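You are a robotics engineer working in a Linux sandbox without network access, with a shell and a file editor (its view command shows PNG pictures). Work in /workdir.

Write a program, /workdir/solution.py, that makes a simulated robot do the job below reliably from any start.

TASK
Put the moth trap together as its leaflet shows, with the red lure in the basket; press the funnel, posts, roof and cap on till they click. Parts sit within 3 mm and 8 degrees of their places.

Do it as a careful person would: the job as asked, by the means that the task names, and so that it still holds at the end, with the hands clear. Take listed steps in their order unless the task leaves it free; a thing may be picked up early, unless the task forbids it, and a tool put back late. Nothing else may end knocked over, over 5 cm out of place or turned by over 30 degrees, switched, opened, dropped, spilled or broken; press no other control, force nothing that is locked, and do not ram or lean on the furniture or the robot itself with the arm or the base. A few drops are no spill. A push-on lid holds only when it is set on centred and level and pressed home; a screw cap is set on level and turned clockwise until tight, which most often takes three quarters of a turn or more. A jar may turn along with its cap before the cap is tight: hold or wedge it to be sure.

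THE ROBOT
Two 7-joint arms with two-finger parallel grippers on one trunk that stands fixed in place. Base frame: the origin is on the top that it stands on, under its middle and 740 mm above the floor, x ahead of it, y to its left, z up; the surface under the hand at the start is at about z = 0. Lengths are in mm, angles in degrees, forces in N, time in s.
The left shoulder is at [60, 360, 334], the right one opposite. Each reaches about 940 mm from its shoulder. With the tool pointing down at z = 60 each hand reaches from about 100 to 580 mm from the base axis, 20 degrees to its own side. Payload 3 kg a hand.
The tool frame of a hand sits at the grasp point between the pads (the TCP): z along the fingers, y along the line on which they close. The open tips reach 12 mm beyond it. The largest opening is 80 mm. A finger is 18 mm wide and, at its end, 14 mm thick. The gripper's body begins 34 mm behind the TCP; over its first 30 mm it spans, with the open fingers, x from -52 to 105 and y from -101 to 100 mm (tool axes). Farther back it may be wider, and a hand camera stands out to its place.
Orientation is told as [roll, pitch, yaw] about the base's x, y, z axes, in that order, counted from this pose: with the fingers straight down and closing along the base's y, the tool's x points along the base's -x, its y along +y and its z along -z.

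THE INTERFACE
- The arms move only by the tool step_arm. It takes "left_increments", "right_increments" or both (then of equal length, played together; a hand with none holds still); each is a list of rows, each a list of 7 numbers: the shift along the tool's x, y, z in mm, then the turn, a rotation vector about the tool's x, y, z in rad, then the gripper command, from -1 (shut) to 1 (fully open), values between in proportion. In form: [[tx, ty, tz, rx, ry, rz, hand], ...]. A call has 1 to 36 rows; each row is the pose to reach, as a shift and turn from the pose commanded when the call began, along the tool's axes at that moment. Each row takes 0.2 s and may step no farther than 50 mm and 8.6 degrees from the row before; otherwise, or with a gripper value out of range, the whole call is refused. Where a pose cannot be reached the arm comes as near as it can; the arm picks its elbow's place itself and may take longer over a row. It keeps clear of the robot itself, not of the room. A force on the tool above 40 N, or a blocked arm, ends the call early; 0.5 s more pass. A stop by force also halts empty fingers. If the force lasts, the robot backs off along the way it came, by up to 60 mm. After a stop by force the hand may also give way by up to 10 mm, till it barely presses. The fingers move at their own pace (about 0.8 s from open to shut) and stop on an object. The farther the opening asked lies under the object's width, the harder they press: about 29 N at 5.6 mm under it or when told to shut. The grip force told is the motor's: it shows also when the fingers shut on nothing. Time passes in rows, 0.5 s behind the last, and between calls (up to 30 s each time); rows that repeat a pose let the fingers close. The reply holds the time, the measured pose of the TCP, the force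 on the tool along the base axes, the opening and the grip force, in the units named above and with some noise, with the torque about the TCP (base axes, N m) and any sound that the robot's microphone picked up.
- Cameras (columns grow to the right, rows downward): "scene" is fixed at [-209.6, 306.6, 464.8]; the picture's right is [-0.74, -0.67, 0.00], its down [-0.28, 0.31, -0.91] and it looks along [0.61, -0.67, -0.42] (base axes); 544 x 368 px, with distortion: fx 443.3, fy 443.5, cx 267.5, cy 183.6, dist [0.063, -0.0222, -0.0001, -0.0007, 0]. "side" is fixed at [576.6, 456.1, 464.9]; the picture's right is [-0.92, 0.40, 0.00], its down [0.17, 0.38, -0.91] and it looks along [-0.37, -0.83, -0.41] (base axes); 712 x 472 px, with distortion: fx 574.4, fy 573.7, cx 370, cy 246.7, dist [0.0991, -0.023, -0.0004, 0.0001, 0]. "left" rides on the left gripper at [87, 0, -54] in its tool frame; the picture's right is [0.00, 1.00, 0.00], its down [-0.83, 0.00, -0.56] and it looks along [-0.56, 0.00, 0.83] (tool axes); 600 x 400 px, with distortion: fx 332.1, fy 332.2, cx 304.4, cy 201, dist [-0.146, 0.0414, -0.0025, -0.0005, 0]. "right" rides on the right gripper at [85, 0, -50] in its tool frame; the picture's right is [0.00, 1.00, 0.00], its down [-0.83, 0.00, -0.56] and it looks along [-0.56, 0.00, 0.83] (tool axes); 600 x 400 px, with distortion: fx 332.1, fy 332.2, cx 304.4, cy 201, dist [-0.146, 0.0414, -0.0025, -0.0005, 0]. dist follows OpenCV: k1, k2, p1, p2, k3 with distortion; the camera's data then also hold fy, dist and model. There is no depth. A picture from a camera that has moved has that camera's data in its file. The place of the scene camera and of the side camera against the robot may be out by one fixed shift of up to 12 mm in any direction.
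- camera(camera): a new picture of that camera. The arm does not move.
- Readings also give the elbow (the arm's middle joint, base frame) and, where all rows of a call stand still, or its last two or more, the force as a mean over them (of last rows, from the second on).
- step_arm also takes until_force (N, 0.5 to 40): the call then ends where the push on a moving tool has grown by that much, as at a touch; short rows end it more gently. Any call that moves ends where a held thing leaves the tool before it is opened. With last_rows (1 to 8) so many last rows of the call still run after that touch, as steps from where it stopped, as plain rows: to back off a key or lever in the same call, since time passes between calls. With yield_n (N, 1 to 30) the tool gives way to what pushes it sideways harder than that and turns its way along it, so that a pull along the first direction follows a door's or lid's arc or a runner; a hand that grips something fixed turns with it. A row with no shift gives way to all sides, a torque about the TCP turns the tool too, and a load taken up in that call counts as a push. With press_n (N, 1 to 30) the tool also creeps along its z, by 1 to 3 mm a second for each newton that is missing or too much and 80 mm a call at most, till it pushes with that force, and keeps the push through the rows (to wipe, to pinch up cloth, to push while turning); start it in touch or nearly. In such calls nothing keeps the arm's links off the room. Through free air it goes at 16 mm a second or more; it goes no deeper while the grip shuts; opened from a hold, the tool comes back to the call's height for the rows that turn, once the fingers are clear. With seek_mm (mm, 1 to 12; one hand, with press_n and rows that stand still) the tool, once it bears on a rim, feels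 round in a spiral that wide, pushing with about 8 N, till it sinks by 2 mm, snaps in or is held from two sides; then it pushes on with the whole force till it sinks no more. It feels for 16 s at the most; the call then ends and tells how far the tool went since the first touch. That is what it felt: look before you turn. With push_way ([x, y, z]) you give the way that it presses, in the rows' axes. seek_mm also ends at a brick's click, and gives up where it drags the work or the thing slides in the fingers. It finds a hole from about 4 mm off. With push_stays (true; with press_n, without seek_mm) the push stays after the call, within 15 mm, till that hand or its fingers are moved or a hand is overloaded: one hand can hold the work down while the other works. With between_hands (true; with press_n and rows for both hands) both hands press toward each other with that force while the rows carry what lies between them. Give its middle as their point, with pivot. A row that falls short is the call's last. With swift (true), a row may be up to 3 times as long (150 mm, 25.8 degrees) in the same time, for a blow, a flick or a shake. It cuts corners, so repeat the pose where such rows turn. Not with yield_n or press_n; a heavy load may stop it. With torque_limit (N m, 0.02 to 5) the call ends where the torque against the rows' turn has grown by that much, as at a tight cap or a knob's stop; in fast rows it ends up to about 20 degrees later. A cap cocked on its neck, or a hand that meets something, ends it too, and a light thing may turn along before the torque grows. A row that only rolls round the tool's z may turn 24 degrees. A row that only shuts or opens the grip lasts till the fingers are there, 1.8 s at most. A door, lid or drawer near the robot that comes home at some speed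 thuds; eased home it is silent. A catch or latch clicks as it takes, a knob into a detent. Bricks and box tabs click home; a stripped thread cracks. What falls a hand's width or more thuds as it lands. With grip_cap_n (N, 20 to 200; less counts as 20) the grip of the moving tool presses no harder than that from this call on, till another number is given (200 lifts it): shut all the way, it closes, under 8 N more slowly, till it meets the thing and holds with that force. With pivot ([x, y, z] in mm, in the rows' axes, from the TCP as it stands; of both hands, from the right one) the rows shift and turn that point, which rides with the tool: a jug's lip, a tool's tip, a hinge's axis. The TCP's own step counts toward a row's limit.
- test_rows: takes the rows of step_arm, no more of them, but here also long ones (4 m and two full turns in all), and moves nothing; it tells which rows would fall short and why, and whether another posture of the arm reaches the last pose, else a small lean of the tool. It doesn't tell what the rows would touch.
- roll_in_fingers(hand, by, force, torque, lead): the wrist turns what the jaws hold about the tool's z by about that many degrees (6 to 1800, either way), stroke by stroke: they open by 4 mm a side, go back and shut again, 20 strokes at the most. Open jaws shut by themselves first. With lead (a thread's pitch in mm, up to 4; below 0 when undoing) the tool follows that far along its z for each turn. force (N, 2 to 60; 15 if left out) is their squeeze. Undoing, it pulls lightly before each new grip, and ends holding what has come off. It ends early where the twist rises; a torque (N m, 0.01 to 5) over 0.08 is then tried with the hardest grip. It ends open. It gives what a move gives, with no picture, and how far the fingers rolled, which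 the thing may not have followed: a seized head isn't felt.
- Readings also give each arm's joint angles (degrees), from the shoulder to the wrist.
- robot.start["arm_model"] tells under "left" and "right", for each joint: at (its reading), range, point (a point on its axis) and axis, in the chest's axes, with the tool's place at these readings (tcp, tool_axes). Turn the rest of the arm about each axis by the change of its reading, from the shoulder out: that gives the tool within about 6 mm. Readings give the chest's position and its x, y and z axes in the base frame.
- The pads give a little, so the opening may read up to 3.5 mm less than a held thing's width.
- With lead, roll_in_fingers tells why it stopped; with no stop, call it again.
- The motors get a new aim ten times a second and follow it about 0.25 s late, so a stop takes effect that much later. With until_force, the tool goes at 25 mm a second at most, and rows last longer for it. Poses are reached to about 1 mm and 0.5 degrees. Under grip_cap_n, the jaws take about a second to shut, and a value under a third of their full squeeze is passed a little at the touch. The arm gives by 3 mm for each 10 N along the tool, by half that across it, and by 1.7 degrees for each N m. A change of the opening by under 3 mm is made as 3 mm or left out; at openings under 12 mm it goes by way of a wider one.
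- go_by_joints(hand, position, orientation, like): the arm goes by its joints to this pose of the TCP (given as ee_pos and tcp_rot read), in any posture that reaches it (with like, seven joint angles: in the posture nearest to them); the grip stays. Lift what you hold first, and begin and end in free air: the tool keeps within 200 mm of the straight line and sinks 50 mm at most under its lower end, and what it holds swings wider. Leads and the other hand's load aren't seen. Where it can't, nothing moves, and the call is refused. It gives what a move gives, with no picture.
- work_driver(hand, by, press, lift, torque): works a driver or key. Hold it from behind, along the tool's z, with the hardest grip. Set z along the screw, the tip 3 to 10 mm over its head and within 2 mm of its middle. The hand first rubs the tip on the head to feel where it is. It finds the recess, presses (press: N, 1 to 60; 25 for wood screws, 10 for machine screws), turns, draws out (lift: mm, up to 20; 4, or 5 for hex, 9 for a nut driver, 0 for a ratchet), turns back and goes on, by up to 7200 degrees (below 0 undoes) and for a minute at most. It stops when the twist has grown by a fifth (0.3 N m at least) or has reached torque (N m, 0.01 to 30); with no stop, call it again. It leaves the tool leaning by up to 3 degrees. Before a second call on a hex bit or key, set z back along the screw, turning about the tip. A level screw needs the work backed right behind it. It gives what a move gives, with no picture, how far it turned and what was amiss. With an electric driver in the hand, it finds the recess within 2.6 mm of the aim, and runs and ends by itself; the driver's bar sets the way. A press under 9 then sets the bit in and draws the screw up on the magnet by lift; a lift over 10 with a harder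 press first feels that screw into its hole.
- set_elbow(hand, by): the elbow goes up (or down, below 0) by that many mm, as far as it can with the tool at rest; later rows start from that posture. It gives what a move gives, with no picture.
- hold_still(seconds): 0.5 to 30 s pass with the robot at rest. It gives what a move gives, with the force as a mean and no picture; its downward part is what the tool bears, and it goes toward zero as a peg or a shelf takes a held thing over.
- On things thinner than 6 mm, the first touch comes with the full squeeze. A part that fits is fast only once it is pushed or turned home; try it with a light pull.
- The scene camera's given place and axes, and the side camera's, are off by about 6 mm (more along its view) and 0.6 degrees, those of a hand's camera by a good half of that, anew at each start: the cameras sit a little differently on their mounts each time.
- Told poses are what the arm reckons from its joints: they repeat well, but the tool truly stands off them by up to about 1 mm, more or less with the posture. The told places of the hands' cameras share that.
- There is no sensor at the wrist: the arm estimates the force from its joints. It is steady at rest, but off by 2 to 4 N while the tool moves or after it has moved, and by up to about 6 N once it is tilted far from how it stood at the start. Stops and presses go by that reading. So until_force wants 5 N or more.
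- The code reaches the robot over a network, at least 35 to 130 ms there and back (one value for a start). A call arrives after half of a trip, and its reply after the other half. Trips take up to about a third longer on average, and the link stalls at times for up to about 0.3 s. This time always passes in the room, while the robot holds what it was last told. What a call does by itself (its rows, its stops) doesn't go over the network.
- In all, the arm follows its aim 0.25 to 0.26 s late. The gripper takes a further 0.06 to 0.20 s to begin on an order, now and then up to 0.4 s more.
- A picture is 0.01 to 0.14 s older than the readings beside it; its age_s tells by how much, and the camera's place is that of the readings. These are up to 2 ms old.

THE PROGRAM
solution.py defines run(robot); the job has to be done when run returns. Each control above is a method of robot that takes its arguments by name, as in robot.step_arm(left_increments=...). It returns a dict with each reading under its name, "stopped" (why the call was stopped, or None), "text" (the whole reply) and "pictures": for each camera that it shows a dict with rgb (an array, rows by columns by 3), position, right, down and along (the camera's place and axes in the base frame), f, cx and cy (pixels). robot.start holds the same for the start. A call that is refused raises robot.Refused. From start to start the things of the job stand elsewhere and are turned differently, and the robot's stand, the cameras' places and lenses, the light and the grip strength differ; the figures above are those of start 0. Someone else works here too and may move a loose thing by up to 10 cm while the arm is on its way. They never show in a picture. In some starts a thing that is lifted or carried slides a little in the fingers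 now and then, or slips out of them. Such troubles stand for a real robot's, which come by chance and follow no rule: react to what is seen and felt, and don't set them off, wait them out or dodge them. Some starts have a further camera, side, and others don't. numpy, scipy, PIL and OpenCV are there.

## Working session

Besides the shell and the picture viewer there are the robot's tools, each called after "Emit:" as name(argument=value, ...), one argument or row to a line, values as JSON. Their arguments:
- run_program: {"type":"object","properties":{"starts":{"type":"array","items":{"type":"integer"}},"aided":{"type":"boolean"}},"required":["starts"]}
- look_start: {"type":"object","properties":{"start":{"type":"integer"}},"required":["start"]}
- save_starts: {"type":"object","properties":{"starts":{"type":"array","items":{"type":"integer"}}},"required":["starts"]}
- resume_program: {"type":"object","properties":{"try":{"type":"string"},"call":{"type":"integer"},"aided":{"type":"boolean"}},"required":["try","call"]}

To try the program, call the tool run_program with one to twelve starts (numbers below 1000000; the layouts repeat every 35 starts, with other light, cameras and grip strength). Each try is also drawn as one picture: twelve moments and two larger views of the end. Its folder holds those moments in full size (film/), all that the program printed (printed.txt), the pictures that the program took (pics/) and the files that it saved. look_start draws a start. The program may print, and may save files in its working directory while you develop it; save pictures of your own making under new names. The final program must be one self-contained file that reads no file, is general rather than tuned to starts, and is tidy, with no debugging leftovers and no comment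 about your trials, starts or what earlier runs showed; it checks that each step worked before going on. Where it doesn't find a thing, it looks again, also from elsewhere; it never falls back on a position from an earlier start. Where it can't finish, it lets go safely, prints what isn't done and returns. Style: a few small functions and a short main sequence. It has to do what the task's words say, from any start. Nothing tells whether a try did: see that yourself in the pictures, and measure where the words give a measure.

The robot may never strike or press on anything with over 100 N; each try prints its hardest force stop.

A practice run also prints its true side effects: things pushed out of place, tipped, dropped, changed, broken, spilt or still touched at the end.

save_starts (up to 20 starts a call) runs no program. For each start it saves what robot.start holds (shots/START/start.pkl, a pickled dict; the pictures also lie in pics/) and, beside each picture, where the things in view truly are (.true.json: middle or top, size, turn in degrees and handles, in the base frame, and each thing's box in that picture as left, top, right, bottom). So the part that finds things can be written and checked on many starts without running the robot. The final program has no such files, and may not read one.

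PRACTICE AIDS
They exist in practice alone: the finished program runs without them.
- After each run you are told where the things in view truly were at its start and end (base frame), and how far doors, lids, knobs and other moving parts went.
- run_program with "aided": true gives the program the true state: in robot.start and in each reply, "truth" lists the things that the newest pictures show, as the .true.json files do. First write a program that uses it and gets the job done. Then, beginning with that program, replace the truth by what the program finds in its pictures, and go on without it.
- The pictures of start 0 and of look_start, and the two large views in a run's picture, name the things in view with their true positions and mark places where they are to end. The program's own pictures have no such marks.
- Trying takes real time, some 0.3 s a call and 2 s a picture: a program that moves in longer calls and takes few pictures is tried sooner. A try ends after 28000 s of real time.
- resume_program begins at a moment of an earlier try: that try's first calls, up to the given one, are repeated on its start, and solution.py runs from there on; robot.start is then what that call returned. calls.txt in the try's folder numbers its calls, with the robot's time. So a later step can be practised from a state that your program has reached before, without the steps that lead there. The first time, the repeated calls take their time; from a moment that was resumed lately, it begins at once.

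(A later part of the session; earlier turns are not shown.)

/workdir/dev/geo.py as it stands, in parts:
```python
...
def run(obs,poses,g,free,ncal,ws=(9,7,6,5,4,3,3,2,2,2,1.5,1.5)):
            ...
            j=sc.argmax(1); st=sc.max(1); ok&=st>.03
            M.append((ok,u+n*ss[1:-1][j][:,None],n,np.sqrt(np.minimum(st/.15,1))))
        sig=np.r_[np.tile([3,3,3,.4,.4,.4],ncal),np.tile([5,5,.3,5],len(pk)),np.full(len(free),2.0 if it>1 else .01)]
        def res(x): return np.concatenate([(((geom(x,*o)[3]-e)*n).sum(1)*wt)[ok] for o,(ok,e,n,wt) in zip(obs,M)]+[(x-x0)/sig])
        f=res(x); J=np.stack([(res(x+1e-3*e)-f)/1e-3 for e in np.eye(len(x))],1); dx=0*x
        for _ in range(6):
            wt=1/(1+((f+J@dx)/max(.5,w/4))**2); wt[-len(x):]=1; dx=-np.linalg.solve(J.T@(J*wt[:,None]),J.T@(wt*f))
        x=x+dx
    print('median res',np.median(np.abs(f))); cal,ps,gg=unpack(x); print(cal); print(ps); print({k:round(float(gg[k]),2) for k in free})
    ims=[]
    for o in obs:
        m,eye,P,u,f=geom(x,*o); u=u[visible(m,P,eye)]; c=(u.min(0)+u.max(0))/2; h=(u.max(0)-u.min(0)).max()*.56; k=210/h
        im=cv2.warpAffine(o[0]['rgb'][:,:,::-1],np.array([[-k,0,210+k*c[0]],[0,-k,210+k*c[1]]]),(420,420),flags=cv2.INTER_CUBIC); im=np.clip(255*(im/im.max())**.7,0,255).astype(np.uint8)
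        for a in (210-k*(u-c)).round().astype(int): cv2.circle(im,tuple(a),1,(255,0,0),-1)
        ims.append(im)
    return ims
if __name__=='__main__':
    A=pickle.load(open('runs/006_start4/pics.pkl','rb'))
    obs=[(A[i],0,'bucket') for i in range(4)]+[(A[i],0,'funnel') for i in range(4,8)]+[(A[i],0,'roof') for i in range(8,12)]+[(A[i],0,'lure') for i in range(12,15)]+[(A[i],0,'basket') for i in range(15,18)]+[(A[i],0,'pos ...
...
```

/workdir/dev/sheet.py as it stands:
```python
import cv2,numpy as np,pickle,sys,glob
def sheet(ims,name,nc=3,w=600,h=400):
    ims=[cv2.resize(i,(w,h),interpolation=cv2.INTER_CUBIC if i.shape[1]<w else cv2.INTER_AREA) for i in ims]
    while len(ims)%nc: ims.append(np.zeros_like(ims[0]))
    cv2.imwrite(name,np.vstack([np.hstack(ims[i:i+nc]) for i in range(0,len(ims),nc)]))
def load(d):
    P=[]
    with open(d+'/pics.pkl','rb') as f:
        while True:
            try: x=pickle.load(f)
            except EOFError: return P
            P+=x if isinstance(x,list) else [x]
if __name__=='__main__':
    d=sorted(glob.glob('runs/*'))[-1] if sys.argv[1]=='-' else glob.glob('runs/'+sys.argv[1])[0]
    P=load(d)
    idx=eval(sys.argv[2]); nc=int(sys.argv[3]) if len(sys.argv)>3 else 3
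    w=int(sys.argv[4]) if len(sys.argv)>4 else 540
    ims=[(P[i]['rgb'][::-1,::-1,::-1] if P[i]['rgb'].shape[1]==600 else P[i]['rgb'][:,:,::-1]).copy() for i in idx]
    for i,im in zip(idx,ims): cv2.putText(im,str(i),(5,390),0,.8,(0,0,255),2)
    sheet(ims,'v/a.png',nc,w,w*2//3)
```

View /workdir/v/a.png

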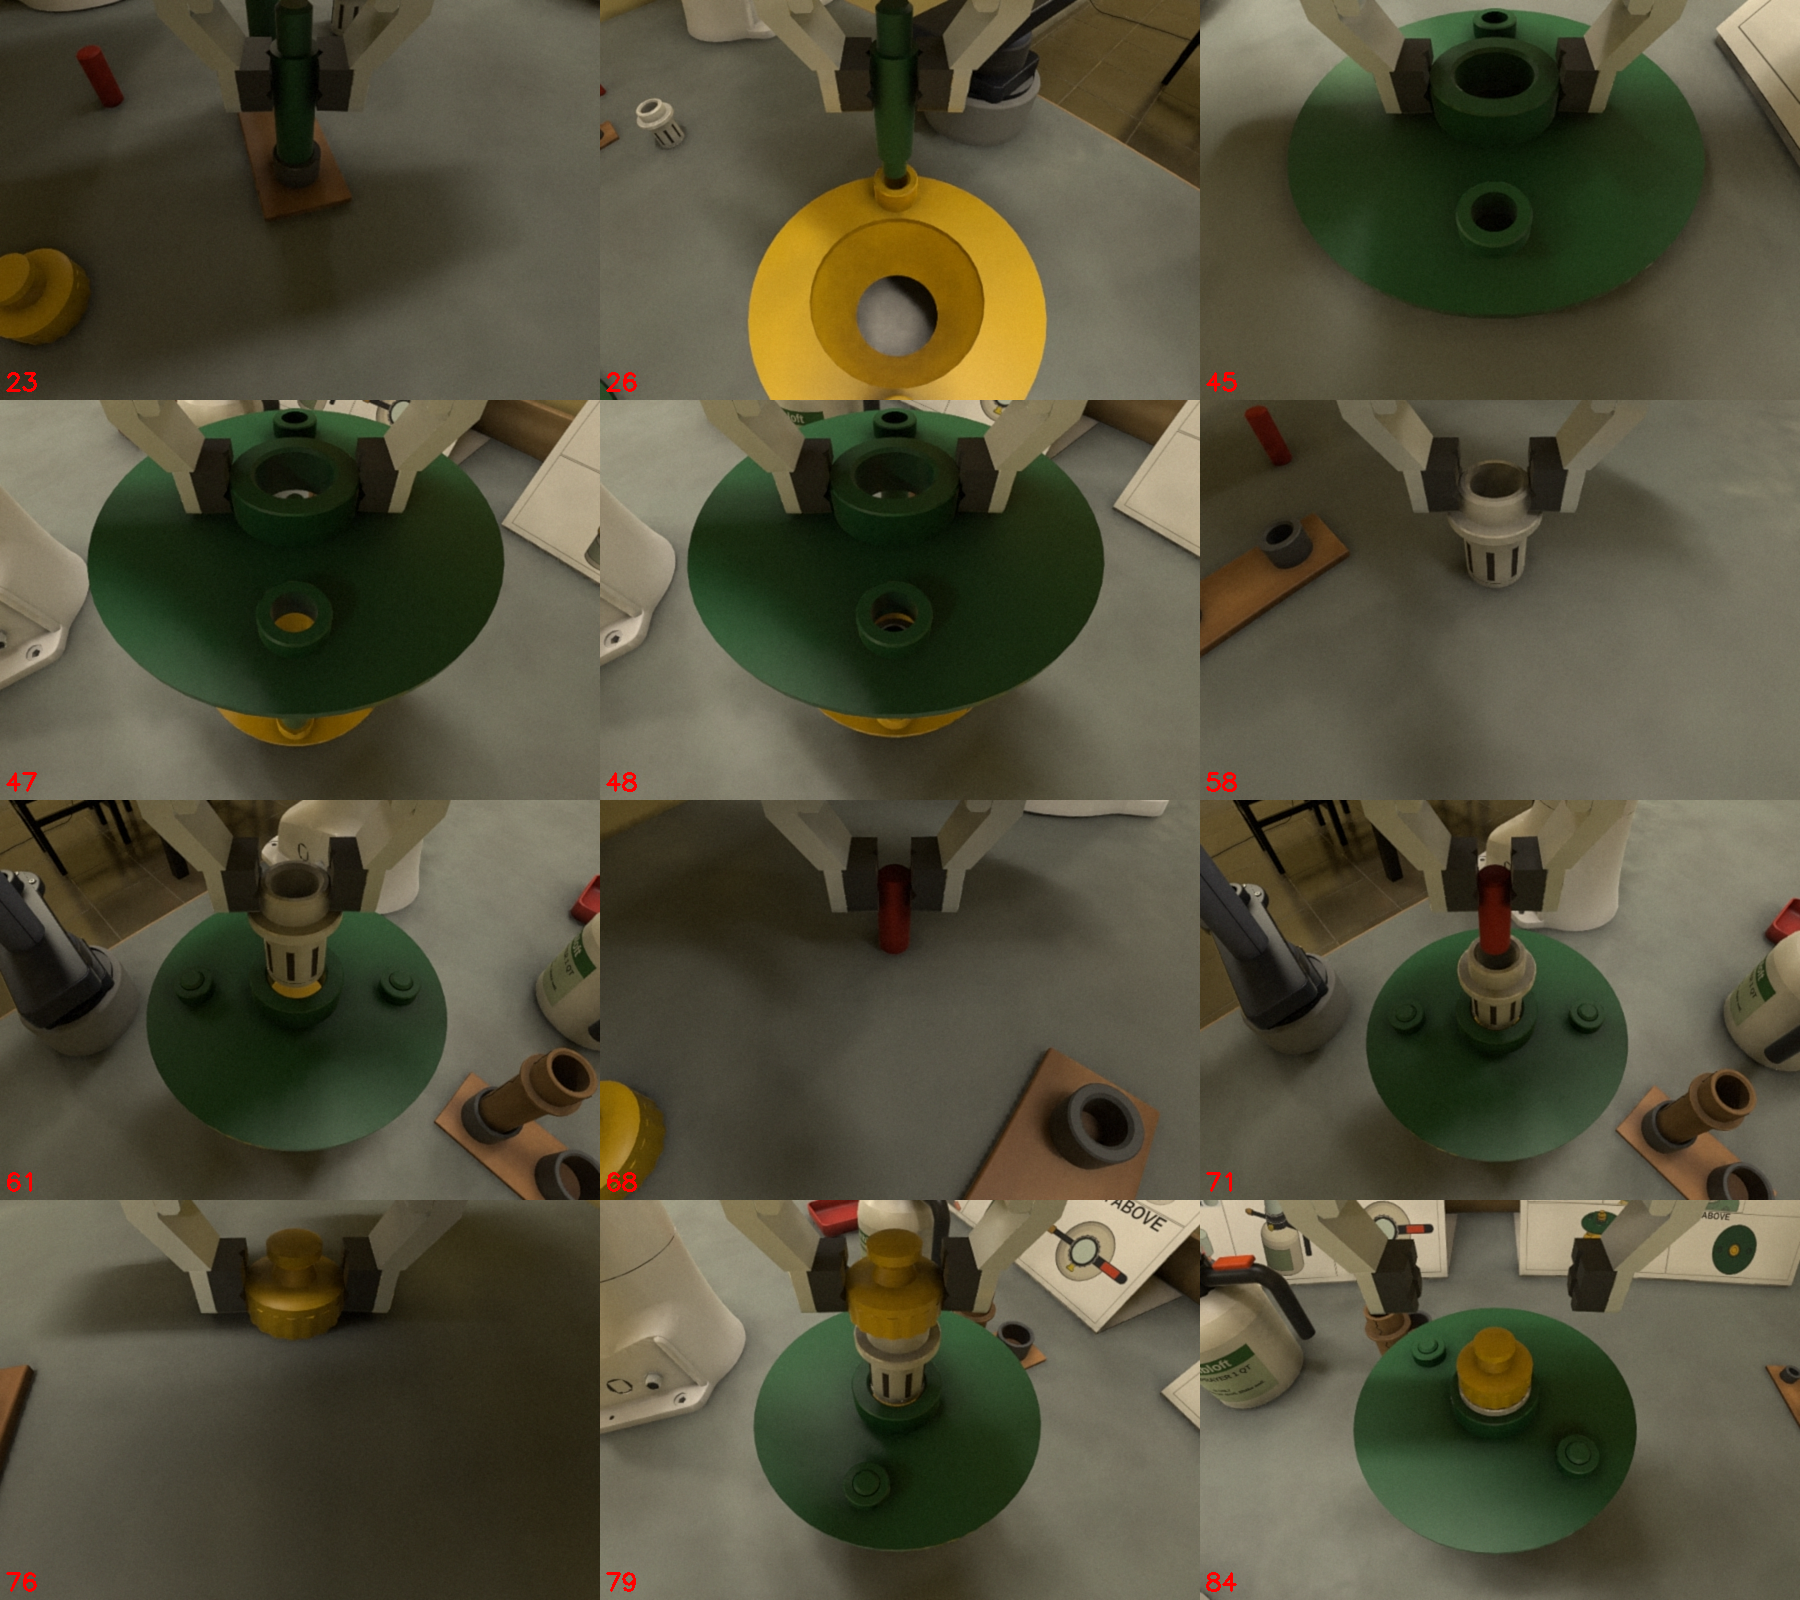

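```bash
cd /workdir; python3 - <<'E'
import sys; sys.path.insert(0,'dev')
from sheet import *
A=load('runs/010_start16'); B=load('runs/007_start14')
ims=[]
for p in (A[0],A[20],A[4],A[67],B[0],B[3]):
    im=p['rgb'][::-1,::-1,::-1]; print(p['opening'])
    c=im[0:130,40:300] if p['opening']>70 else im[0:130,170:430]
    c=np.clip(255*(c/c.max())**.6,0,255).astype(np.uint8); ims.append(c)
sheet(ims,'v/a.png',2,780,390)
E
```

```text
80.0
80.0
0.0
33.6
80.1
80.1
```

View /workdir/v/a.png

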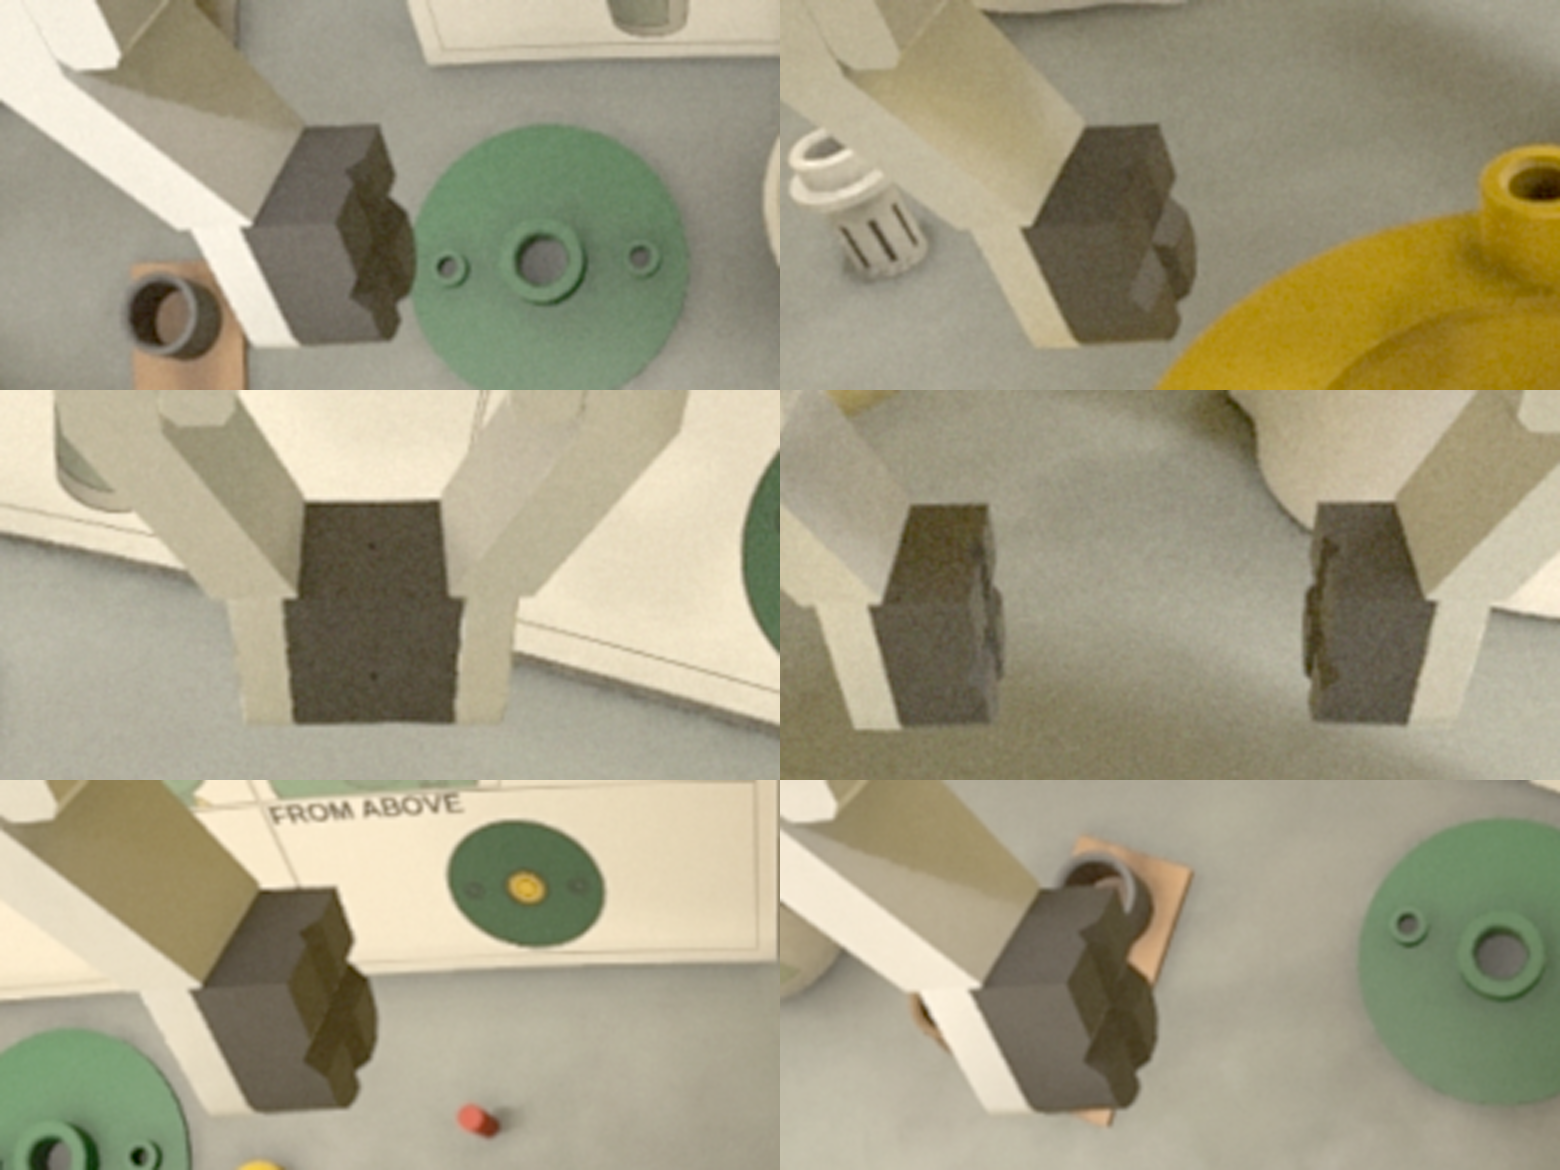

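```bash
cd /workdir; python3 - <<'E'
import sys; sys.path.insert(0,'dev')
from sheet import *
A=load('runs/010_start16')
ims=[]
for i,(x,y,s) in [(26,(296,105,220)),(61,(296,140,200)),(71,(296,160,200)),(79,(296,130,220)),(76,(296,85,130)),(84,(296,165,150)),(58,(296,120,160)),(80,(296,110,180))]:
    im=A[i]['rgb'][::-1,::-1,::-1]
    c=im[max(0,y-s//2):y+s//2,x-s*3//8:x+s*3//8].astype(float)
    c=np.clip(255*(c/c.max())**.55,0,255).astype(np.uint8); ims.append(c)
sheet(ims,'v/a.png',4,420,560)
E
```

```text
(no output)
```

View /workdir/v/a.png

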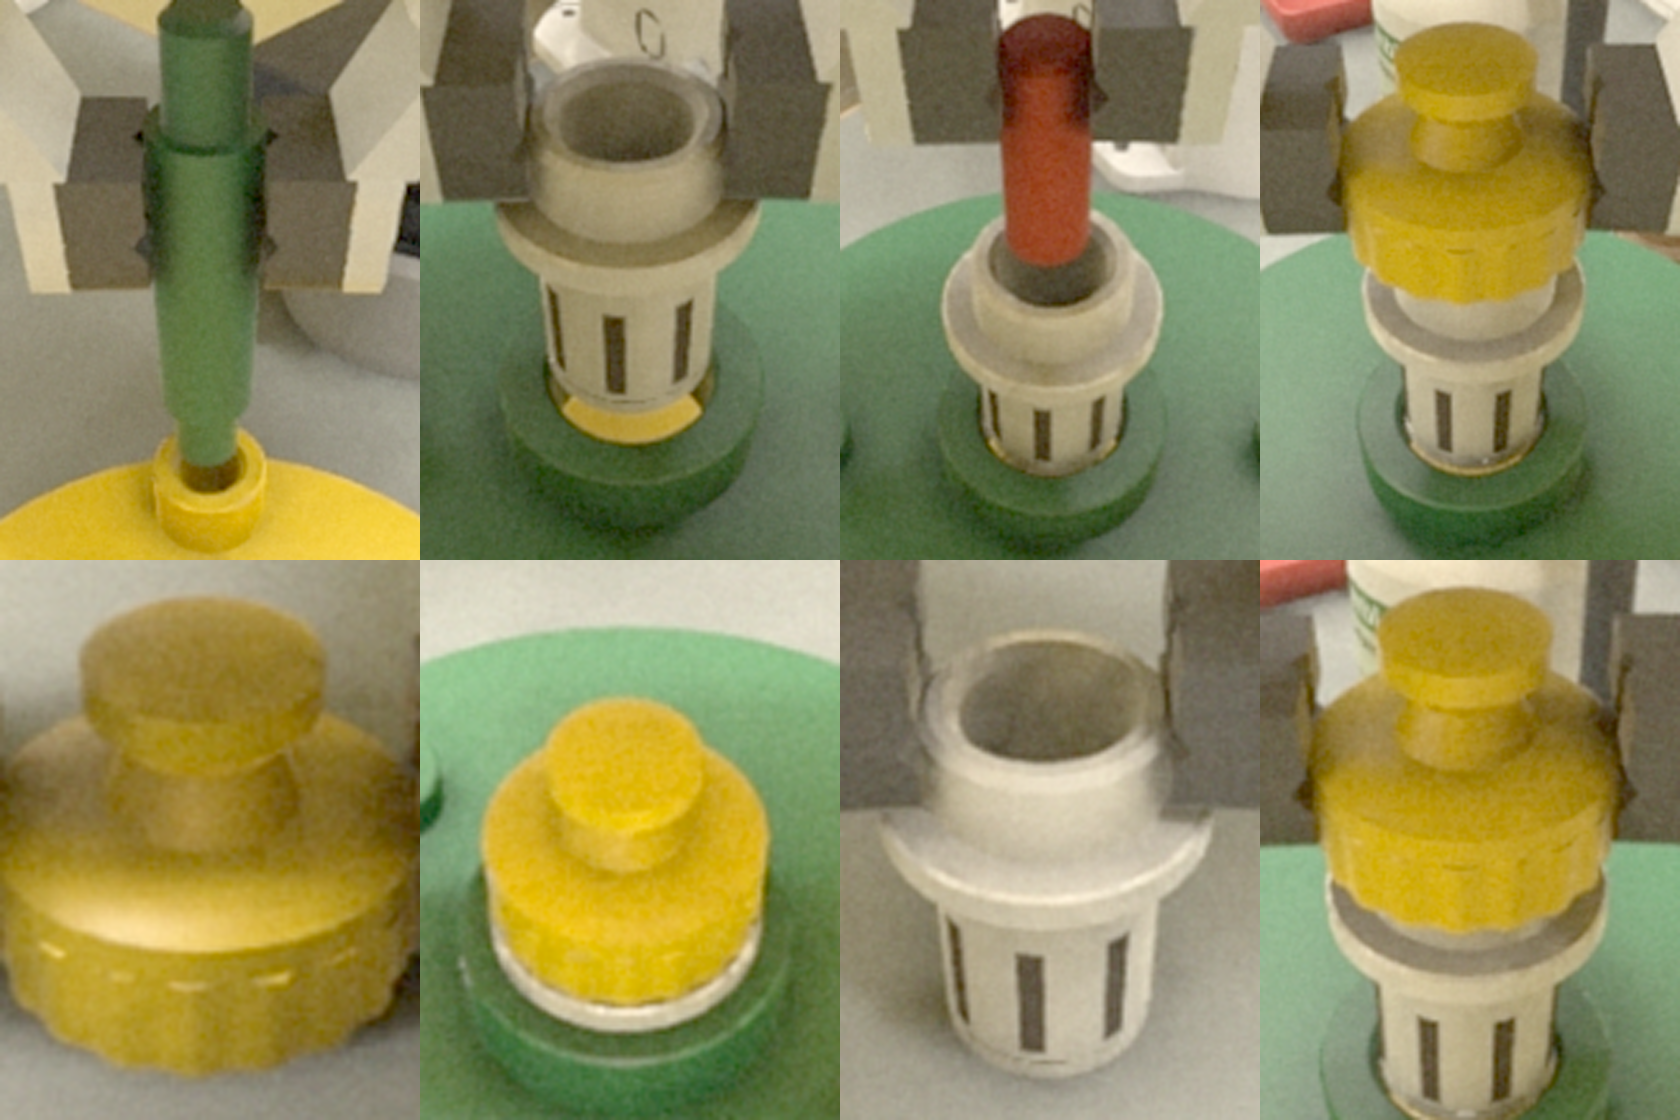

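```bash
cd /workdir; python3 - <<'E'
import sys,pickle; sys.path.insert(0,'dev')
from sheet import *
import numpy as np
A=load('runs/010_start16')
p=A[26]; print({k:v for k,v in p.items() if k not in('rgb','truth')})
print(p['truth'][0])
s=pickle.load(open('shots/16/start.pkl','rb')); print(s.keys()); print({k:v for k,v in s['pictures']['right'].items() if k!='rgb'}, s['right_ee_pos'], s['right_tcp_rot'])
for i in (0,5,26,45,61,70,84):
    p=A[i]; E=np.eye(4); E[:3,:3]=np.array([p['right'],p['down'],p['along']]).T; E[:3,3]=p['position']
    M=np.linalg.inv(p['tool'])@E; print(i,M[:3,3].round(2),M[:3,2].round(4),M[:3,0].round(4))
for i,p in enumerate(A): print(i,p['tag'],end=' | ')
E
```

```text
{'position': array([229.7, 119.3, 209.5]), 'right': array([ 7.024e-01, -7.118e-01,  5.000e-04]), 'down': array([-0.5892, -0.5811,  0.5614]), 'along': array([-0.3993, -0.3946, -0.8276]), 'f': 332.1, 'cx': 304.4, 'cy': 201.0, 'fy': 332.2, 'dist': array([-0.146 ,  0.0414, -0.0025, -0.0005,  0.    ]), 'model': 'radial', 'age_s': 0.025, 'tag': 'near', 'tool': array([[ 7.10799474e-01,  7.03393631e-01,  1.22765473e-03,
         1.68600000e+02],
       [ 7.03394703e-01, -7.10798391e-01, -1.24057848e-03,
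         5.84000000e+01],
       [ 0.00000000e+00,  1.74532837e-03, -9.99998477e-01,
         1.56200000e+02],
       [ 0.00000000e+00,  0.00000000e+00,  0.00000000e+00,
         1.00000000e+00]]), 'ee': array([168.6,  58.4, 156.2]), 'rpy': array([ 1.000e-01,  0.000e+00, -1.353e+02]), 'opening': 13.6, 'q': array([  50.5,   -1.1,   25.1,  150.2,    0.7,   30.8, -149.7])}
{'name': 'trap bucket', 'centre': [201.0, 91.0, 43.0], 'size': [105.0, 105.0, 85.0], 'yaw': -166.0, 'tilt': 0, 'foot_top_z': [0.0, 85.0]}
dict_keys(['stopped', 'text', 'clock', 'left_ee_pos', 'left_tcp_rot', 'left_contact_force', 'left_wrist_torque', 'left_opening', 'left_grip_force', 'left_joint angles', 'left_elbow', 'right_ee_pos', 'right_tcp_rot', 'right_contact_force', 'right_wrist_torque', 'right_opening', 'right_grip_force', 'right_joint angles', 'right_elbow', 'chest position', 'chest axes', 'pictures', 'arm_model'])
{'position': array([ 196. , -394.9,  384.6]), 'right': array([5.0e-04, 1.0e+00, 1.2e-03]), 'down': array([ 0.8268, -0.0012,  0.5626]), 'along': array([ 5.626e-01,  8.000e-04, -8.268e-01]), 'f': 332.1, 'cx': 304.4, 'cy': 201.0, 'fy': 332.2, 'dist': array([-0.146 ,  0.0414, -0.0025, -0.0005,  0.    ]), 'model': 'radial', 'age_s': 0.03} [282.6, -394.7, 331.1] [0.0, 0.0, 0.0]
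0 [ 86.42   0.12 -53.01] [-0.5627  0.0018  0.8267] [ 2.e-04  1.e+00 -2.e-03]
5 [ 86.68  -0.63 -53.35] [-0.5625  0.001   0.8268] [-0.001   0.9999 -0.0019]
26 [ 86.27  -0.22 -53.3 ] [-0.5614 -0.0018  0.8276] [-0.0014  1.      0.0012]
45 [ 86.65   0.11 -53.3 ] [-0.5638  0.      0.8259] [-1.2e-03  1.0e+00 -9.0e-04]
61 [ 86.7    0.3  -53.35] [-0.5634 -0.0014  0.8262] [-1.6e-03  1.0e+00  4.0e-04]
70 [ 86.54   0.38 -53.4 ] [-0.563  -0.0014  0.8264] [-1.2e-03  1.0e+00  9.0e-04]
84 [ 86.61  -0.36 -53.4 ] [-0.5622  0.0011  0.827 ] [ 1.3e-03  1.0e+00 -5.0e-04]
0  | 1  | 2 hover trap bucket | 3 grip | 4 lifted | 5 hover trap bucket | 6 grip | 7 lifted | 8 above | 9 near | 10 touch | 11 left | 12 hover trap funnel | 13 grip | 14 lifted | 15 above | 16 near | 17 touch | 18 pressed | 19 left | 20  | 21 done | 22 hover roof post | 23 grip | 24 lifted | 25 above | 26 near | 27 touch | 28 pressed | 29 pressed | 30 pressed | 31 left | 32 hover roof post | 33 grip | 34 lifted | 35 above | 36 near | 37 touch | 38 pressed | 39 pressed | 40 left | 41 view | 42 view | 43 view | 44 hover trap roof | 45 grip | 46 lifted | 47 above | 48 near | 49 touch | 50 pressed | 51 pressed | 52 pressed | 53 left | 54 view | 55 view | 56 view | 57 hover lure basket | 58 grip | 59 lifted | 60 above | 61 near | 62 touch | 63 left | 64 view | 65 view | 66 view | 67 hover red lure | 68 grip | 69 lifted | 70 above | 71 near | 72 touch | 73 left | 74 view | 75 hover basket cap | 76 grip | 77 lifted | 78 above | 79 near | 80 touch | 81 pressed | 82 pressed | 83 left | 84 view | 85 view | 86 view | 
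```

```bash
cd /workdir; cat > dev/geo2.py <<'E'
# offline bundle fit of part outlines, finger edges and camera mount
import numpy as np, cv2, pickle, sys
from scipy.spatial.transform import Rotation as Rot
from sheet import sheet, load
np.set_printoptions(suppress=True,precision=2,linewidth=170)
def fr(p=(0,0,0),R=np.eye(3)):
    T=np.eye(4); T[:3,:3]=R; T[:3,3]=p; return T
def d6(x): return fr(x[:3],Rot.from_rotvec(np.radians(x[3:6])).as_matrix())
def ap(T,P): return P@T[:3,:3].T+T[:3,3]
inv=np.linalg.inv
def told(p): return fr(p['position'],Rot.from_matrix(np.array([p['right'],p['down'],p['along']]).T).as_matrix())
def project(p,E,X):
    c=ap(inv(E),X); x,y=c[...,0]/c[...,2],c[...,1]/c[...,2]; k1,k2,p1,p2,_=p['dist']; r=x*x+y*y; s=1+k1*r+k2*r*r
    return np.stack([p['f']*(x*s+2*p1*x*y+p2*(r+2*x*x))+p['cx'], p['fy']*(y*s+p1*(r+2*y*y)+2*p2*x*y)+p['cy']],-1)
def model(name,g):
    G=type('G',(),g)
    if name=='bucket': return [(0,[(0,0),(G.b_r0,0),(G.b_r1,G.b_z1),(G.b_ro,G.b_z1),(G.b_ro,G.b_zo),(G.b_ri,G.b_zi),(G.b_rf,G.b_zf),(0,G.b_zf)])]
    if name=='funnel':
        s=[(G.f_sh,G.f_z1),(G.f_so,G.f_z1),(G.f_so,G.f_sz),(G.f_sc,G.f_sz),(G.f_sh,G.f_sz-G.f_sd)]
        return [(0,[(G.f_rb,0),(G.f_rb+3,0),(G.f_ri+3,G.f_z0),(G.f_ro,G.f_z0),(G.f_ro,G.f_z1),(G.f_ri,G.f_z1)]),(G.f_a,s),(-G.f_a,s)]
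    if name=='roof':
        s=[(G.r_sh,G.r_z1),(G.r_so,G.r_z1),(G.r_so,G.r_sz),(G.r_sh,G.r_sz)]
        return [(0,[(G.r_h,0),(G.r_ro,0),(G.r_ro,G.r_z1),(G.r_c,G.r_z1),(G.r_c,G.r_cz),(G.r_h,G.r_cz)]),(G.r_a,s),(-G.r_a,s)]
    if name=='basket': return [(0,[(0,0),(G.k_b0,0),(G.k_b,G.k_zb),(G.k_b,G.k_z0),(G.k_f,G.k_z0),(G.k_f,G.k_z1),(G.k_n,G.k_z1),(G.k_n,G.k_zn),(G.k_nc,G.k_z),(G.k_h,G.k_z),(G.k_h,4),(0,4)])]
    if name=='lure': return [(0,[(0,0),(G.l_r,0),(G.l_r,G.l_z),(0,G.l_z)])]
    if name=='post': return [(0,[(0,0),(G.p_c,0),(G.p_p,G.p_zc),(G.p_p,G.p_z0),(G.p_r,G.p_z0),(G.p_r,G.p_z1),(G.p_p,G.p_z1),(G.p_p,70-G.p_zc),(G.p_c,70),(0,70)])]
    if name=='cap': return [(0,[(0,0),(G.c_r,0),(G.c_r,G.c_z1),(G.c_s,G.c_zs),(G.c_s2,G.c_z2),(G.c_k,G.c_z2),(G.c_k,G.c_z),(0,G.c_z)])]
g0=dict(b_r0=42,b_r1=49.5,b_z1=75,b_ro=52.5,b_zo=85,b_ri=46.7,b_zi=85,b_rf=39.5,b_zf=4,
 f_sh=5.3,f_z1=30,f_so=9.4,f_sz=42.5,f_sc=6.5,f_sd=1.2,f_rb=19,f_ri=34,f_z0=26,f_ro=58,f_a=46,
 r_sh=5.2,r_z1=4,r_so=8.8,r_sz=11,r_h=12.3,r_ro=68,r_c=20,r_cz=17,r_a=46,
 k_b0=10,k_zb=2,k_b=11.5,k_z0=30,k_f=16,k_z1=33,k_n=11.5,k_zn=41.5,k_nc=10,k_z=43,k_h=8,l_r=6,l_z=32,p_r=7,p_z0=12,p_z1=58,p_p=5,p_c=3.6,p_zc=1.5,
 c_r=15.3,c_z1=12.5,c_s=7,c_zs=15,c_s2=5,c_z2=22,c_k=8,c_z=25,
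 n_x=9,n_x2=9,n_yb=9,n_yt=9,n_yo=14,n_zt=-8,n_zb=12)
def points(m,eye,m0):
    P,T=[],[]
    for (ox,prof),(_,pr0) in zip(m,m0):
        e=eye-[ox,0,0]; az=np.arctan2(e[1],e[0]); d=np.hypot(e[0],e[1])
        for i,(r,z) in enumerate(prof):
            if r==0: continue
            a=np.linspace(0,2*np.pi,72 if pr0[i][0]>25 else 32,endpoint=False)
            P.append(np.c_[ox+r*np.cos(a),r*np.sin(a),z+0*a]); T.append(np.c_[-np.sin(a),np.cos(a),0*a])
            r2,z2=prof[(i+1)%len(prof)]
            if pr0[(i+1)%len(prof)][1]-pr0[i][1]>4.5 and pr0[(i+1)%len(prof)][0]>0:
                t=np.linspace(.15,.85,8); re=r+(r2-r)*(e[2]-z)/(z2-z); da=np.arccos(np.clip(re/d,-1,1))
                for a in (az+da,az-da):
                    rr=r+(r2-r)*t; P.append(np.c_[ox+rr*np.cos(a),rr*np.sin(a),z+(z2-z)*t]); T.append(np.tile([(r2-r)*np.cos(a),(r2-r)*np.sin(a),z2-z],(8,1))/(z2-z))
    return np.concatenate(P),np.concatenate(T)
def fingerpts(g,o):
    G=type('G',(),g); P,T=[],[]; t=np.linspace(.15,.85,10)[:,None]
    for s in (1,-1):
        for a,b in [((G.n_x,G.n_yb,G.n_zt),(G.n_x,G.n_yb,G.n_zb)),((G.n_x,G.n_yo,G.n_zt),(G.n_x,G.n_yo,G.n_zb)),((G.n_x,G.n_yt,G.n_zt),(-G.n_x2,G.n_yt,G.n_zt)),((G.n_x,2,G.n_zb),(G.n_x,9,G.n_zb)),((-G.n_x2,2,G.n_zt),(-G.n_x2,8,G.n_zt))]:
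            a,b=[(np.array(v)+[0,o/2,0])*[1,s,1] for v in (a,b)]; P.append(a+t*(b-a)); T.append(np.tile((b-a)/np.linalg.norm(b-a),(10,1)))
    return np.concatenate(P),np.concatenate(T)
def inside(m,X):
    hid=np.zeros(X.shape[:-1],bool)
    for ox,prof in m:
        ras=np.zeros((1000,1000),np.uint8); cv2.fillPoly(ras,[np.round(np.array([(r if r else -5,z) for r,z in prof])*10+[0,10]).astype(np.int32)],1); ras=cv2.erode(ras,np.ones((3,3),np.uint8))
        hid|=ras[np.clip(X[...,2]*10+10.5,0,999).astype(int),np.clip(np.hypot(X[...,0]-ox,X[...,1])*10+.5,0,999).astype(int)]>0
    return hid
NAMES={'trap bucket':'bucket','trap funnel':'funnel','trap roof':'roof','lure basket':'basket','red lure':'lure','roof post':'post','basket cap':'cap'}
H=dict(bucket=85,funnel=43,roof=17,basket=43,lure=32,post=70,cap=25)
def true(p,name,i=0):
    t=[t for t in p['truth'] if NAMES.get(t['name'])==name][i]; return fr([*t['centre'][:2],np.mean(t['foot_top_z'])-H[name]/2],Rot.from_euler('z',t['yaw'],degrees=True).as_matrix())
def run(obs,bodies,g,free,mounts,ws=(12,10,8,6,5,4,3,3,2,2,2,1.5,1.5)):
    # obs: (pic, cal index, body key or None, [occluder keys]); bodies: key -> (pose, sigma6)
    pk=list(bodies); nc=len(mounts)
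    def unpack(x): return x[:6*nc].reshape(-1,6),dict(zip(pk,x[6*nc:6*nc+6*len(pk)].reshape(-1,6))),{**g,**dict(zip(free,x[6*nc+6*len(pk):]))}
    x=np.r_[np.zeros(6*nc+6*len(pk)),[g[k] for k in free]]; x0=x.copy()
    def geom(x,p,ci,key,occ):
        cal,ps,gg=unpack(x); tool=told(p)@inv(mounts[ci]); E=tool@mounts[ci]@d6(cal[ci])
        if key is None: B=tool; P,T=fingerpts(gg,p['opening'])
        else:
            B=bodies[key][0]@d6(ps[key]); n=key.split('.')[0]; P,T=points(model(n,gg),ap(inv(B),E[:3,3]),model(n,g))
        W=ap(B,P); u=project(p,E,W)
        def more():
            d=E[:3,3]-W; d/=np.linalg.norm(d,axis=1)[:,None]; X=W[:,None]+d[:,None]*np.arange(1,160,.7)[:,None]; hid=np.zeros(len(W),bool)
            if key is not None:
                for k in [key]+occ: hid|=inside(model(k.split('.')[0],gg),ap(inv(bodies[k][0]@d6(ps[k])),X)).any(1)
                F=ap(inv(tool),X); y=np.abs(F[...,1])-p['opening']/2
                hid|=((np.abs(F[...,0])<12)&(F[...,2]<14)&(y>-2.5)&(y<17+.6*np.maximum(0,-F[...,2]-5))).any(1)
            return ~hid,project(p,E,ap(B,P+.1*T))-u
        return u,more
    def dep(o):
        p,ci,key,_=o; n=key.split('.')[0] if key else None; pre=dict(bucket='b',funnel='f',roof='r',basket='k',lure='l',post='p',cap='c').get(n,'n')
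        return list(range(6*ci,6*ci+6))+(list(range(6*nc+6*pk.index(key),6*nc+6*pk.index(key)+6)) if key else [])+[6*nc+6*len(pk)+i for i,k in enumerate(free) if k[0]==pre]
    for it,w in enumerate(ws):
        fs,Js=[],[]
        for o in obs:
            p=o[0]; u,more=geom(x,*o); ok,t=more(); n=np.c_[t[:,1],-t[:,0]]; n/=np.linalg.norm(n,axis=1)[:,None]+1e-9
            ok&=(u[:,0]>5)&(u[:,0]<595)&(u[:,1]>5)&(u[:,1]<395)
            if o[2] is None and it<3 or o[2] and it<3 and o[2].split('.')[0] not in('bucket','funnel','roof'): ok[:]=False
            im=cv2.GaussianBlur(p['rgb'].astype(np.float32),(0,0),.8); s=np.arange(-w-1,w+1.01,.25); v=0
            for a in (-1.5,0,1.5):
                S=(u[:,None]+n[:,None]*s[:,None]+a*np.c_[-n[:,1],n[:,0]][:,None]).astype(np.float32); v=v+cv2.remap(im,S[...,0],S[...,1],cv2.INTER_CUBIC)/3
            G=np.linalg.norm(v[:,4:]-v[:,:-4],axis=2)/(v.mean((1,2))[:,None]+20); ss=s[2:-2]; pkk=(G[:,1:-1]>=G[:,:-2])&(G[:,1:-1]>G[:,2:]); sc=np.minimum(G[:,1:-1],.25)*pkk*np.exp(-(ss[1:-1]/w)**2)
            j=sc.argmax(1); st=sc.max(1); ok&=st>.03; e=u+n*ss[1:-1][j][:,None]; wt=np.sqrt(np.minimum(st/.15,1))
            res=lambda x:(((geom(x,*o)[0]-e)*n).sum(1)*wt)[ok]
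            f=res(x); J=np.zeros((len(f),len(x)))
            for i in dep(o): xx=x.copy(); xx[i]+=1e-3; J[:,i]=(res(xx)-f)/1e-3
            fs.append(f); Js.append(J)
        sig=np.r_[np.tile([3,3,3,.4,.4,.4],nc),np.ravel([bodies[k][1] for k in pk]),np.full(len(free),.3 if it>3 else .001)]*.3
        sig[:6*nc]/=.3
        f=np.concatenate(fs+[(x-x0)/sig]); J=np.concatenate(Js+[np.diag(1/sig)]); dx=0*x
        for _ in range(6):
            wt=1/(1+((f+J@dx)/max(.5,w/4))**2); wt[-len(x):]=1; dx=-np.linalg.solve(J.T@(J*wt[:,None]),J.T@(wt*f))
        x=x+dx
    print('median res',np.median(np.abs(f))); cal,ps,gg=unpack(x); print(cal)
    for k in pk: print(k,ps[k])
    print({k:round(float(gg[k]),2) for k in free})
    ims=[]
    for o in obs:
        u,more=geom(x,*o); u=u[more()[0]&(u[:,0]>5)&(u[:,0]<595)&(u[:,1]>5)&(u[:,1]<395)]; c=(u.min(0)+u.max(0))/2; h=(u.max(0)-u.min(0)).max()*.56; k=210/h
        im=cv2.warpAffine(o[0]['rgb'][:,:,::-1],np.array([[-k,0,210+k*c[0]],[0,-k,210+k*c[1]]]),(420,420),flags=cv2.INTER_CUBIC); im=np.clip(255*(im/im.max())**.6,0,255).astype(np.uint8)
        for a in (210-k*(u-c)).round().astype(int): cv2.circle(im,tuple(a),1,(255,0,0),-1)
        ims.append(im)
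    return ims
def mount(P):
    M=np.array([inv(p['tool'])@told(p) for p in P]); return fr(np.median(M[:,:3,3],0),Rot.from_matrix(M[:,:3,:3]).mean().as_matrix())
if __name__=='__main__':
    A=load('runs/010_start16'); B=load('runs/006_start4')
    for p in B:
        p.setdefault('opening',80); p['tool']=fr(p['ee'],Rot.from_euler('xyz',p['rpy'],degrees=True).as_matrix()@np.diag([-1.,1,-1]))
    obs=[]; bodies={}; TAB=[4,4,1,.1,.1,6]; UP=[4,4,3,.5,.5,6]; HELD=[3,1.5,2,2,.6,6]
    def add(P,ci,name,idx,sig,occ=(),i=0,use=True):
        key='%s.%d.%d.%d'%(name,ci,idx[0],i); bodies[key]=(true(P[idx[0]],name,i),sig)
        if use: obs.extend((P[j],ci,key,list(occ)) for j in idx)
        return key
    for n,idx in (('bucket',range(4)),('funnel',range(4,8)),('roof',range(8,12)),('lure',range(12,15)),('basket',range(15,18))): add(B,1,n,list(idx),TAB)
    add(A,0,'bucket',[5],TAB); add(A,0,'funnel',[12,13],TAB); add(A,0,'roof',[44,45],TAB); add(A,0,'basket',[57,58],TAB); add(A,0,'lure',[67,68],TAB); add(A,0,'cap',[75,76],TAB)
    ps=[add(A,0,'post',[41,42,43],UP,i=i) for i in (0,1)]; add(A,0,'funnel',[41,42,43],UP,ps); add(A,0,'funnel',[20,21],UP)
    add(A,0,'roof',[54,55,56],UP)
    r=add(A,0,'roof',[64,65,66],UP,use=False); k=add(A,0,'basket',[64,65,66],UP,[r]); obs+=[(A[j],0,r,[k]) for j in (64,65,66)]
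    c=add(A,0,'cap',[84,85,86],UP); add(A,0,'roof',[84,85,86],UP,[c])
    for n,js in (('post',(24,25,26)),('basket',(59,60,61)),('lure',(69,70)),('cap',(77,78)),('roof',(46,47))):
        for j in js: add(A,0,n,[j],HELD,i=1 if n=='post' else 0)
    obs+=[(A[j],0,None,[]) for j in (0,1,20,21,2,4,67,57,44,75,84)]+[(B[j],1,None,[]) for j in (0,5,9,13,16)]
    ms=[mount(A),mount(B)]; print(ms[0][:3,3],ms[1][:3,3])
    ims=run(obs,bodies,g0,list(g0),ms)
    pick=lambda key,j=0:[im for im,o in zip(ims,obs) if o[2]==key][j]
    sheet([pick('post.0.26.1'),pick('post.0.41.0'),pick('basket.0.61.0'),pick('basket.0.64.0'),pick('cap.0.78.0'),pick('cap.0.84.0'),pick('lure.0.70.0'),pick('roof.0.47.0'),pick('funnel.0.41.0'),pick('bucket.0.5.0'),pick(None,5),pick(None,6)],'v/a.png',4,420,420)
E
cd /workdir; time python3 dev/geo2.py
```

```text
[ 86.62   0.11 -53.35] [ 86.72   0.04 -53.17]
median res 0.24999999815210555
[[-0.35  2.37 -3.82  0.46  0.23  0.36]
 [ 2.67 -2.25 -0.94 -0.05  0.03 -0.03]]
bucket.1.0.0 [-0.39 -0.36 -1.23  0.01 -0.01 -0.  ]
funnel.1.4.0 [ 1.03 -0.1  -0.59  0.   -0.01  0.21]
roof.1.8.0 [ 0.18 -0.31 -0.71 -0.    0.01 -0.3 ]
lure.1.12.0 [ 0.21  0.36 -1.46 -0.   -0.   -0.  ]
basket.1.15.0 [ 0.3   0.98  0.01 -0.   -0.    0.  ]
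bucket.0.5.0 [-0.14  0.81 -1.22 -0.01  0.   -0.  ]
funnel.0.12.0 [-0.   -0.29 -0.63  0.   -0.01 -0.07]
roof.0.44.0 [ 0.29 -0.08 -0.97 -0.01 -0.01 -0.51]
basket.0.57.0 [ 0.47  0.55 -0.71 -0.   -0.   -0.  ]
lure.0.67.0 [ 0.29 -0.   -0.11  0.    0.   -0.  ]
cap.0.75.0 [-1.64 -1.43 -0.38  0.   -0.    0.  ]
post.0.41.0 [ 0.35 -0.11 -0.81 -0.01 -0.05 -0.  ]
post.0.41.1 [ 0.04 -0.36 -0.8   0.09  0.07 -0.  ]
funnel.0.41.0 [-0.25 -0.39 -0.73 -0.02 -0.1  -0.47]
funnel.0.20.0 [-0.13  0.55 -0.71  0.07  0.14 -0.09]
roof.0.54.0 [ 0.25  0.22 -1.85 -0.06  0.16 -0.37]
roof.0.64.0 [-0.53 -0.34 -1.8  -0.07  0.18 -0.36]
basket.0.64.0 [ 0.04  0.36 -0.62  0.11  0.01  0.  ]
cap.0.84.0 [ 0.13 -0.13 -1.9   0.06 -0.03  0.  ]
roof.0.84.0 [-0.18 -0.21 -1.81 -0.06  0.15 -0.15]
post.0.24.1 [-0.12  0.37 -0.67 -0.73 -0.07  0.04]
post.0.25.1 [-0.25  0.51 -0.8  -0.76 -0.05  0.03]
post.0.26.1 [ 0.14  0.49 -1.06 -0.6   0.02 -0.01]
basket.0.59.0 [-0.04  0.12 -0.63  0.12  0.02  0.  ]
basket.0.60.0 [-0.04  0.53 -0.15  0.27 -0.1  -0.02]
basket.0.61.0 [ 0.56  0.09 -0.33  0.44 -0.09 -0.03]
lure.0.69.0 [ 0.27 -0.13 -0.3   0.15 -0.01 -0.  ]
lure.0.70.0 [ 0.01  0.18 -0.16  0.02 -0.01 -0.  ]
cap.0.77.0 [-0.29 -0.53 -2.04 -0.05  0.03 -0.  ]
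cap.0.78.0 [-0.51 -0.06 -1.49 -0.1   0.01 -0.  ]
roof.0.46.0 [-0.12  0.69 -0.99  0.23 -0.03 -0.18]
roof.0.47.0 [-0.13  0.   -1.17  0.1   0.15 -0.4 ]
{'b_r0': 41.94, 'b_r1': 49.53, 'b_z1': 75.02, 'b_ro': 52.34, 'b_zo': 85.07, 'b_ri': 46.55, 'b_zi': 84.64, 'b_rf': 39.53, 'b_zf': 4.02, 'f_sh': 5.09, 'f_z1': 29.78, 'f_so': 9.3, 'f_sz': 42.69, 'f_sc': 6.33, 'f_sd': 1.16, 'f_rb': 18.88, 'f_ri': 33.78, 'f_z0': 25.98, 'f_ro': 57.94, 'f_a': 45.99, 'r_sh': 5.33, 'r_z1': 4.13, 'r_so': 8.91, 'r_sz': 10.89, 'r_h': 12.44, 'r_ro': 67.81, 'r_c': 19.98, 'r_cz': 16.61, 'r_a': 46.02, 'k_b0': 10.0, 'k_zb': 1.89, 'k_b': 11.62, 'k_z0': 29.94, 'k_f': 16.09, 'k_z1': 33.04, 'k_n': 11.47, 'k_zn': 41.44, 'k_nc': 9.81, 'k_z': 43.09, 'k_h': 8.11, 'l_r': 5.86, 'l_z': 31.83, 'p_r': 6.84, 'p_z0': 12.1, 'p_z1': 57.56, 'p_p': 4.98, 'p_c': 3.72, 'p_zc': 1.33, 'c_r': 15.31, 'c_z1': 12.64, 'c_s': 7.08, 'c_zs': 14.87, 'c_s2': 4.99, 'c_z2': 21.94, 'c_k': 7.93, 'c_z': 24.85, 'n_x': 8.64, 'n_x2': 9.06, 'n_yb': 9.4, 'n_yt': 8.97, 'n_yo': 14.33, 'n_zt': -8.09, 'n_zb': 11.04}
real	0m32.842s
user	0m35.839s
sys	0m0.911s
```

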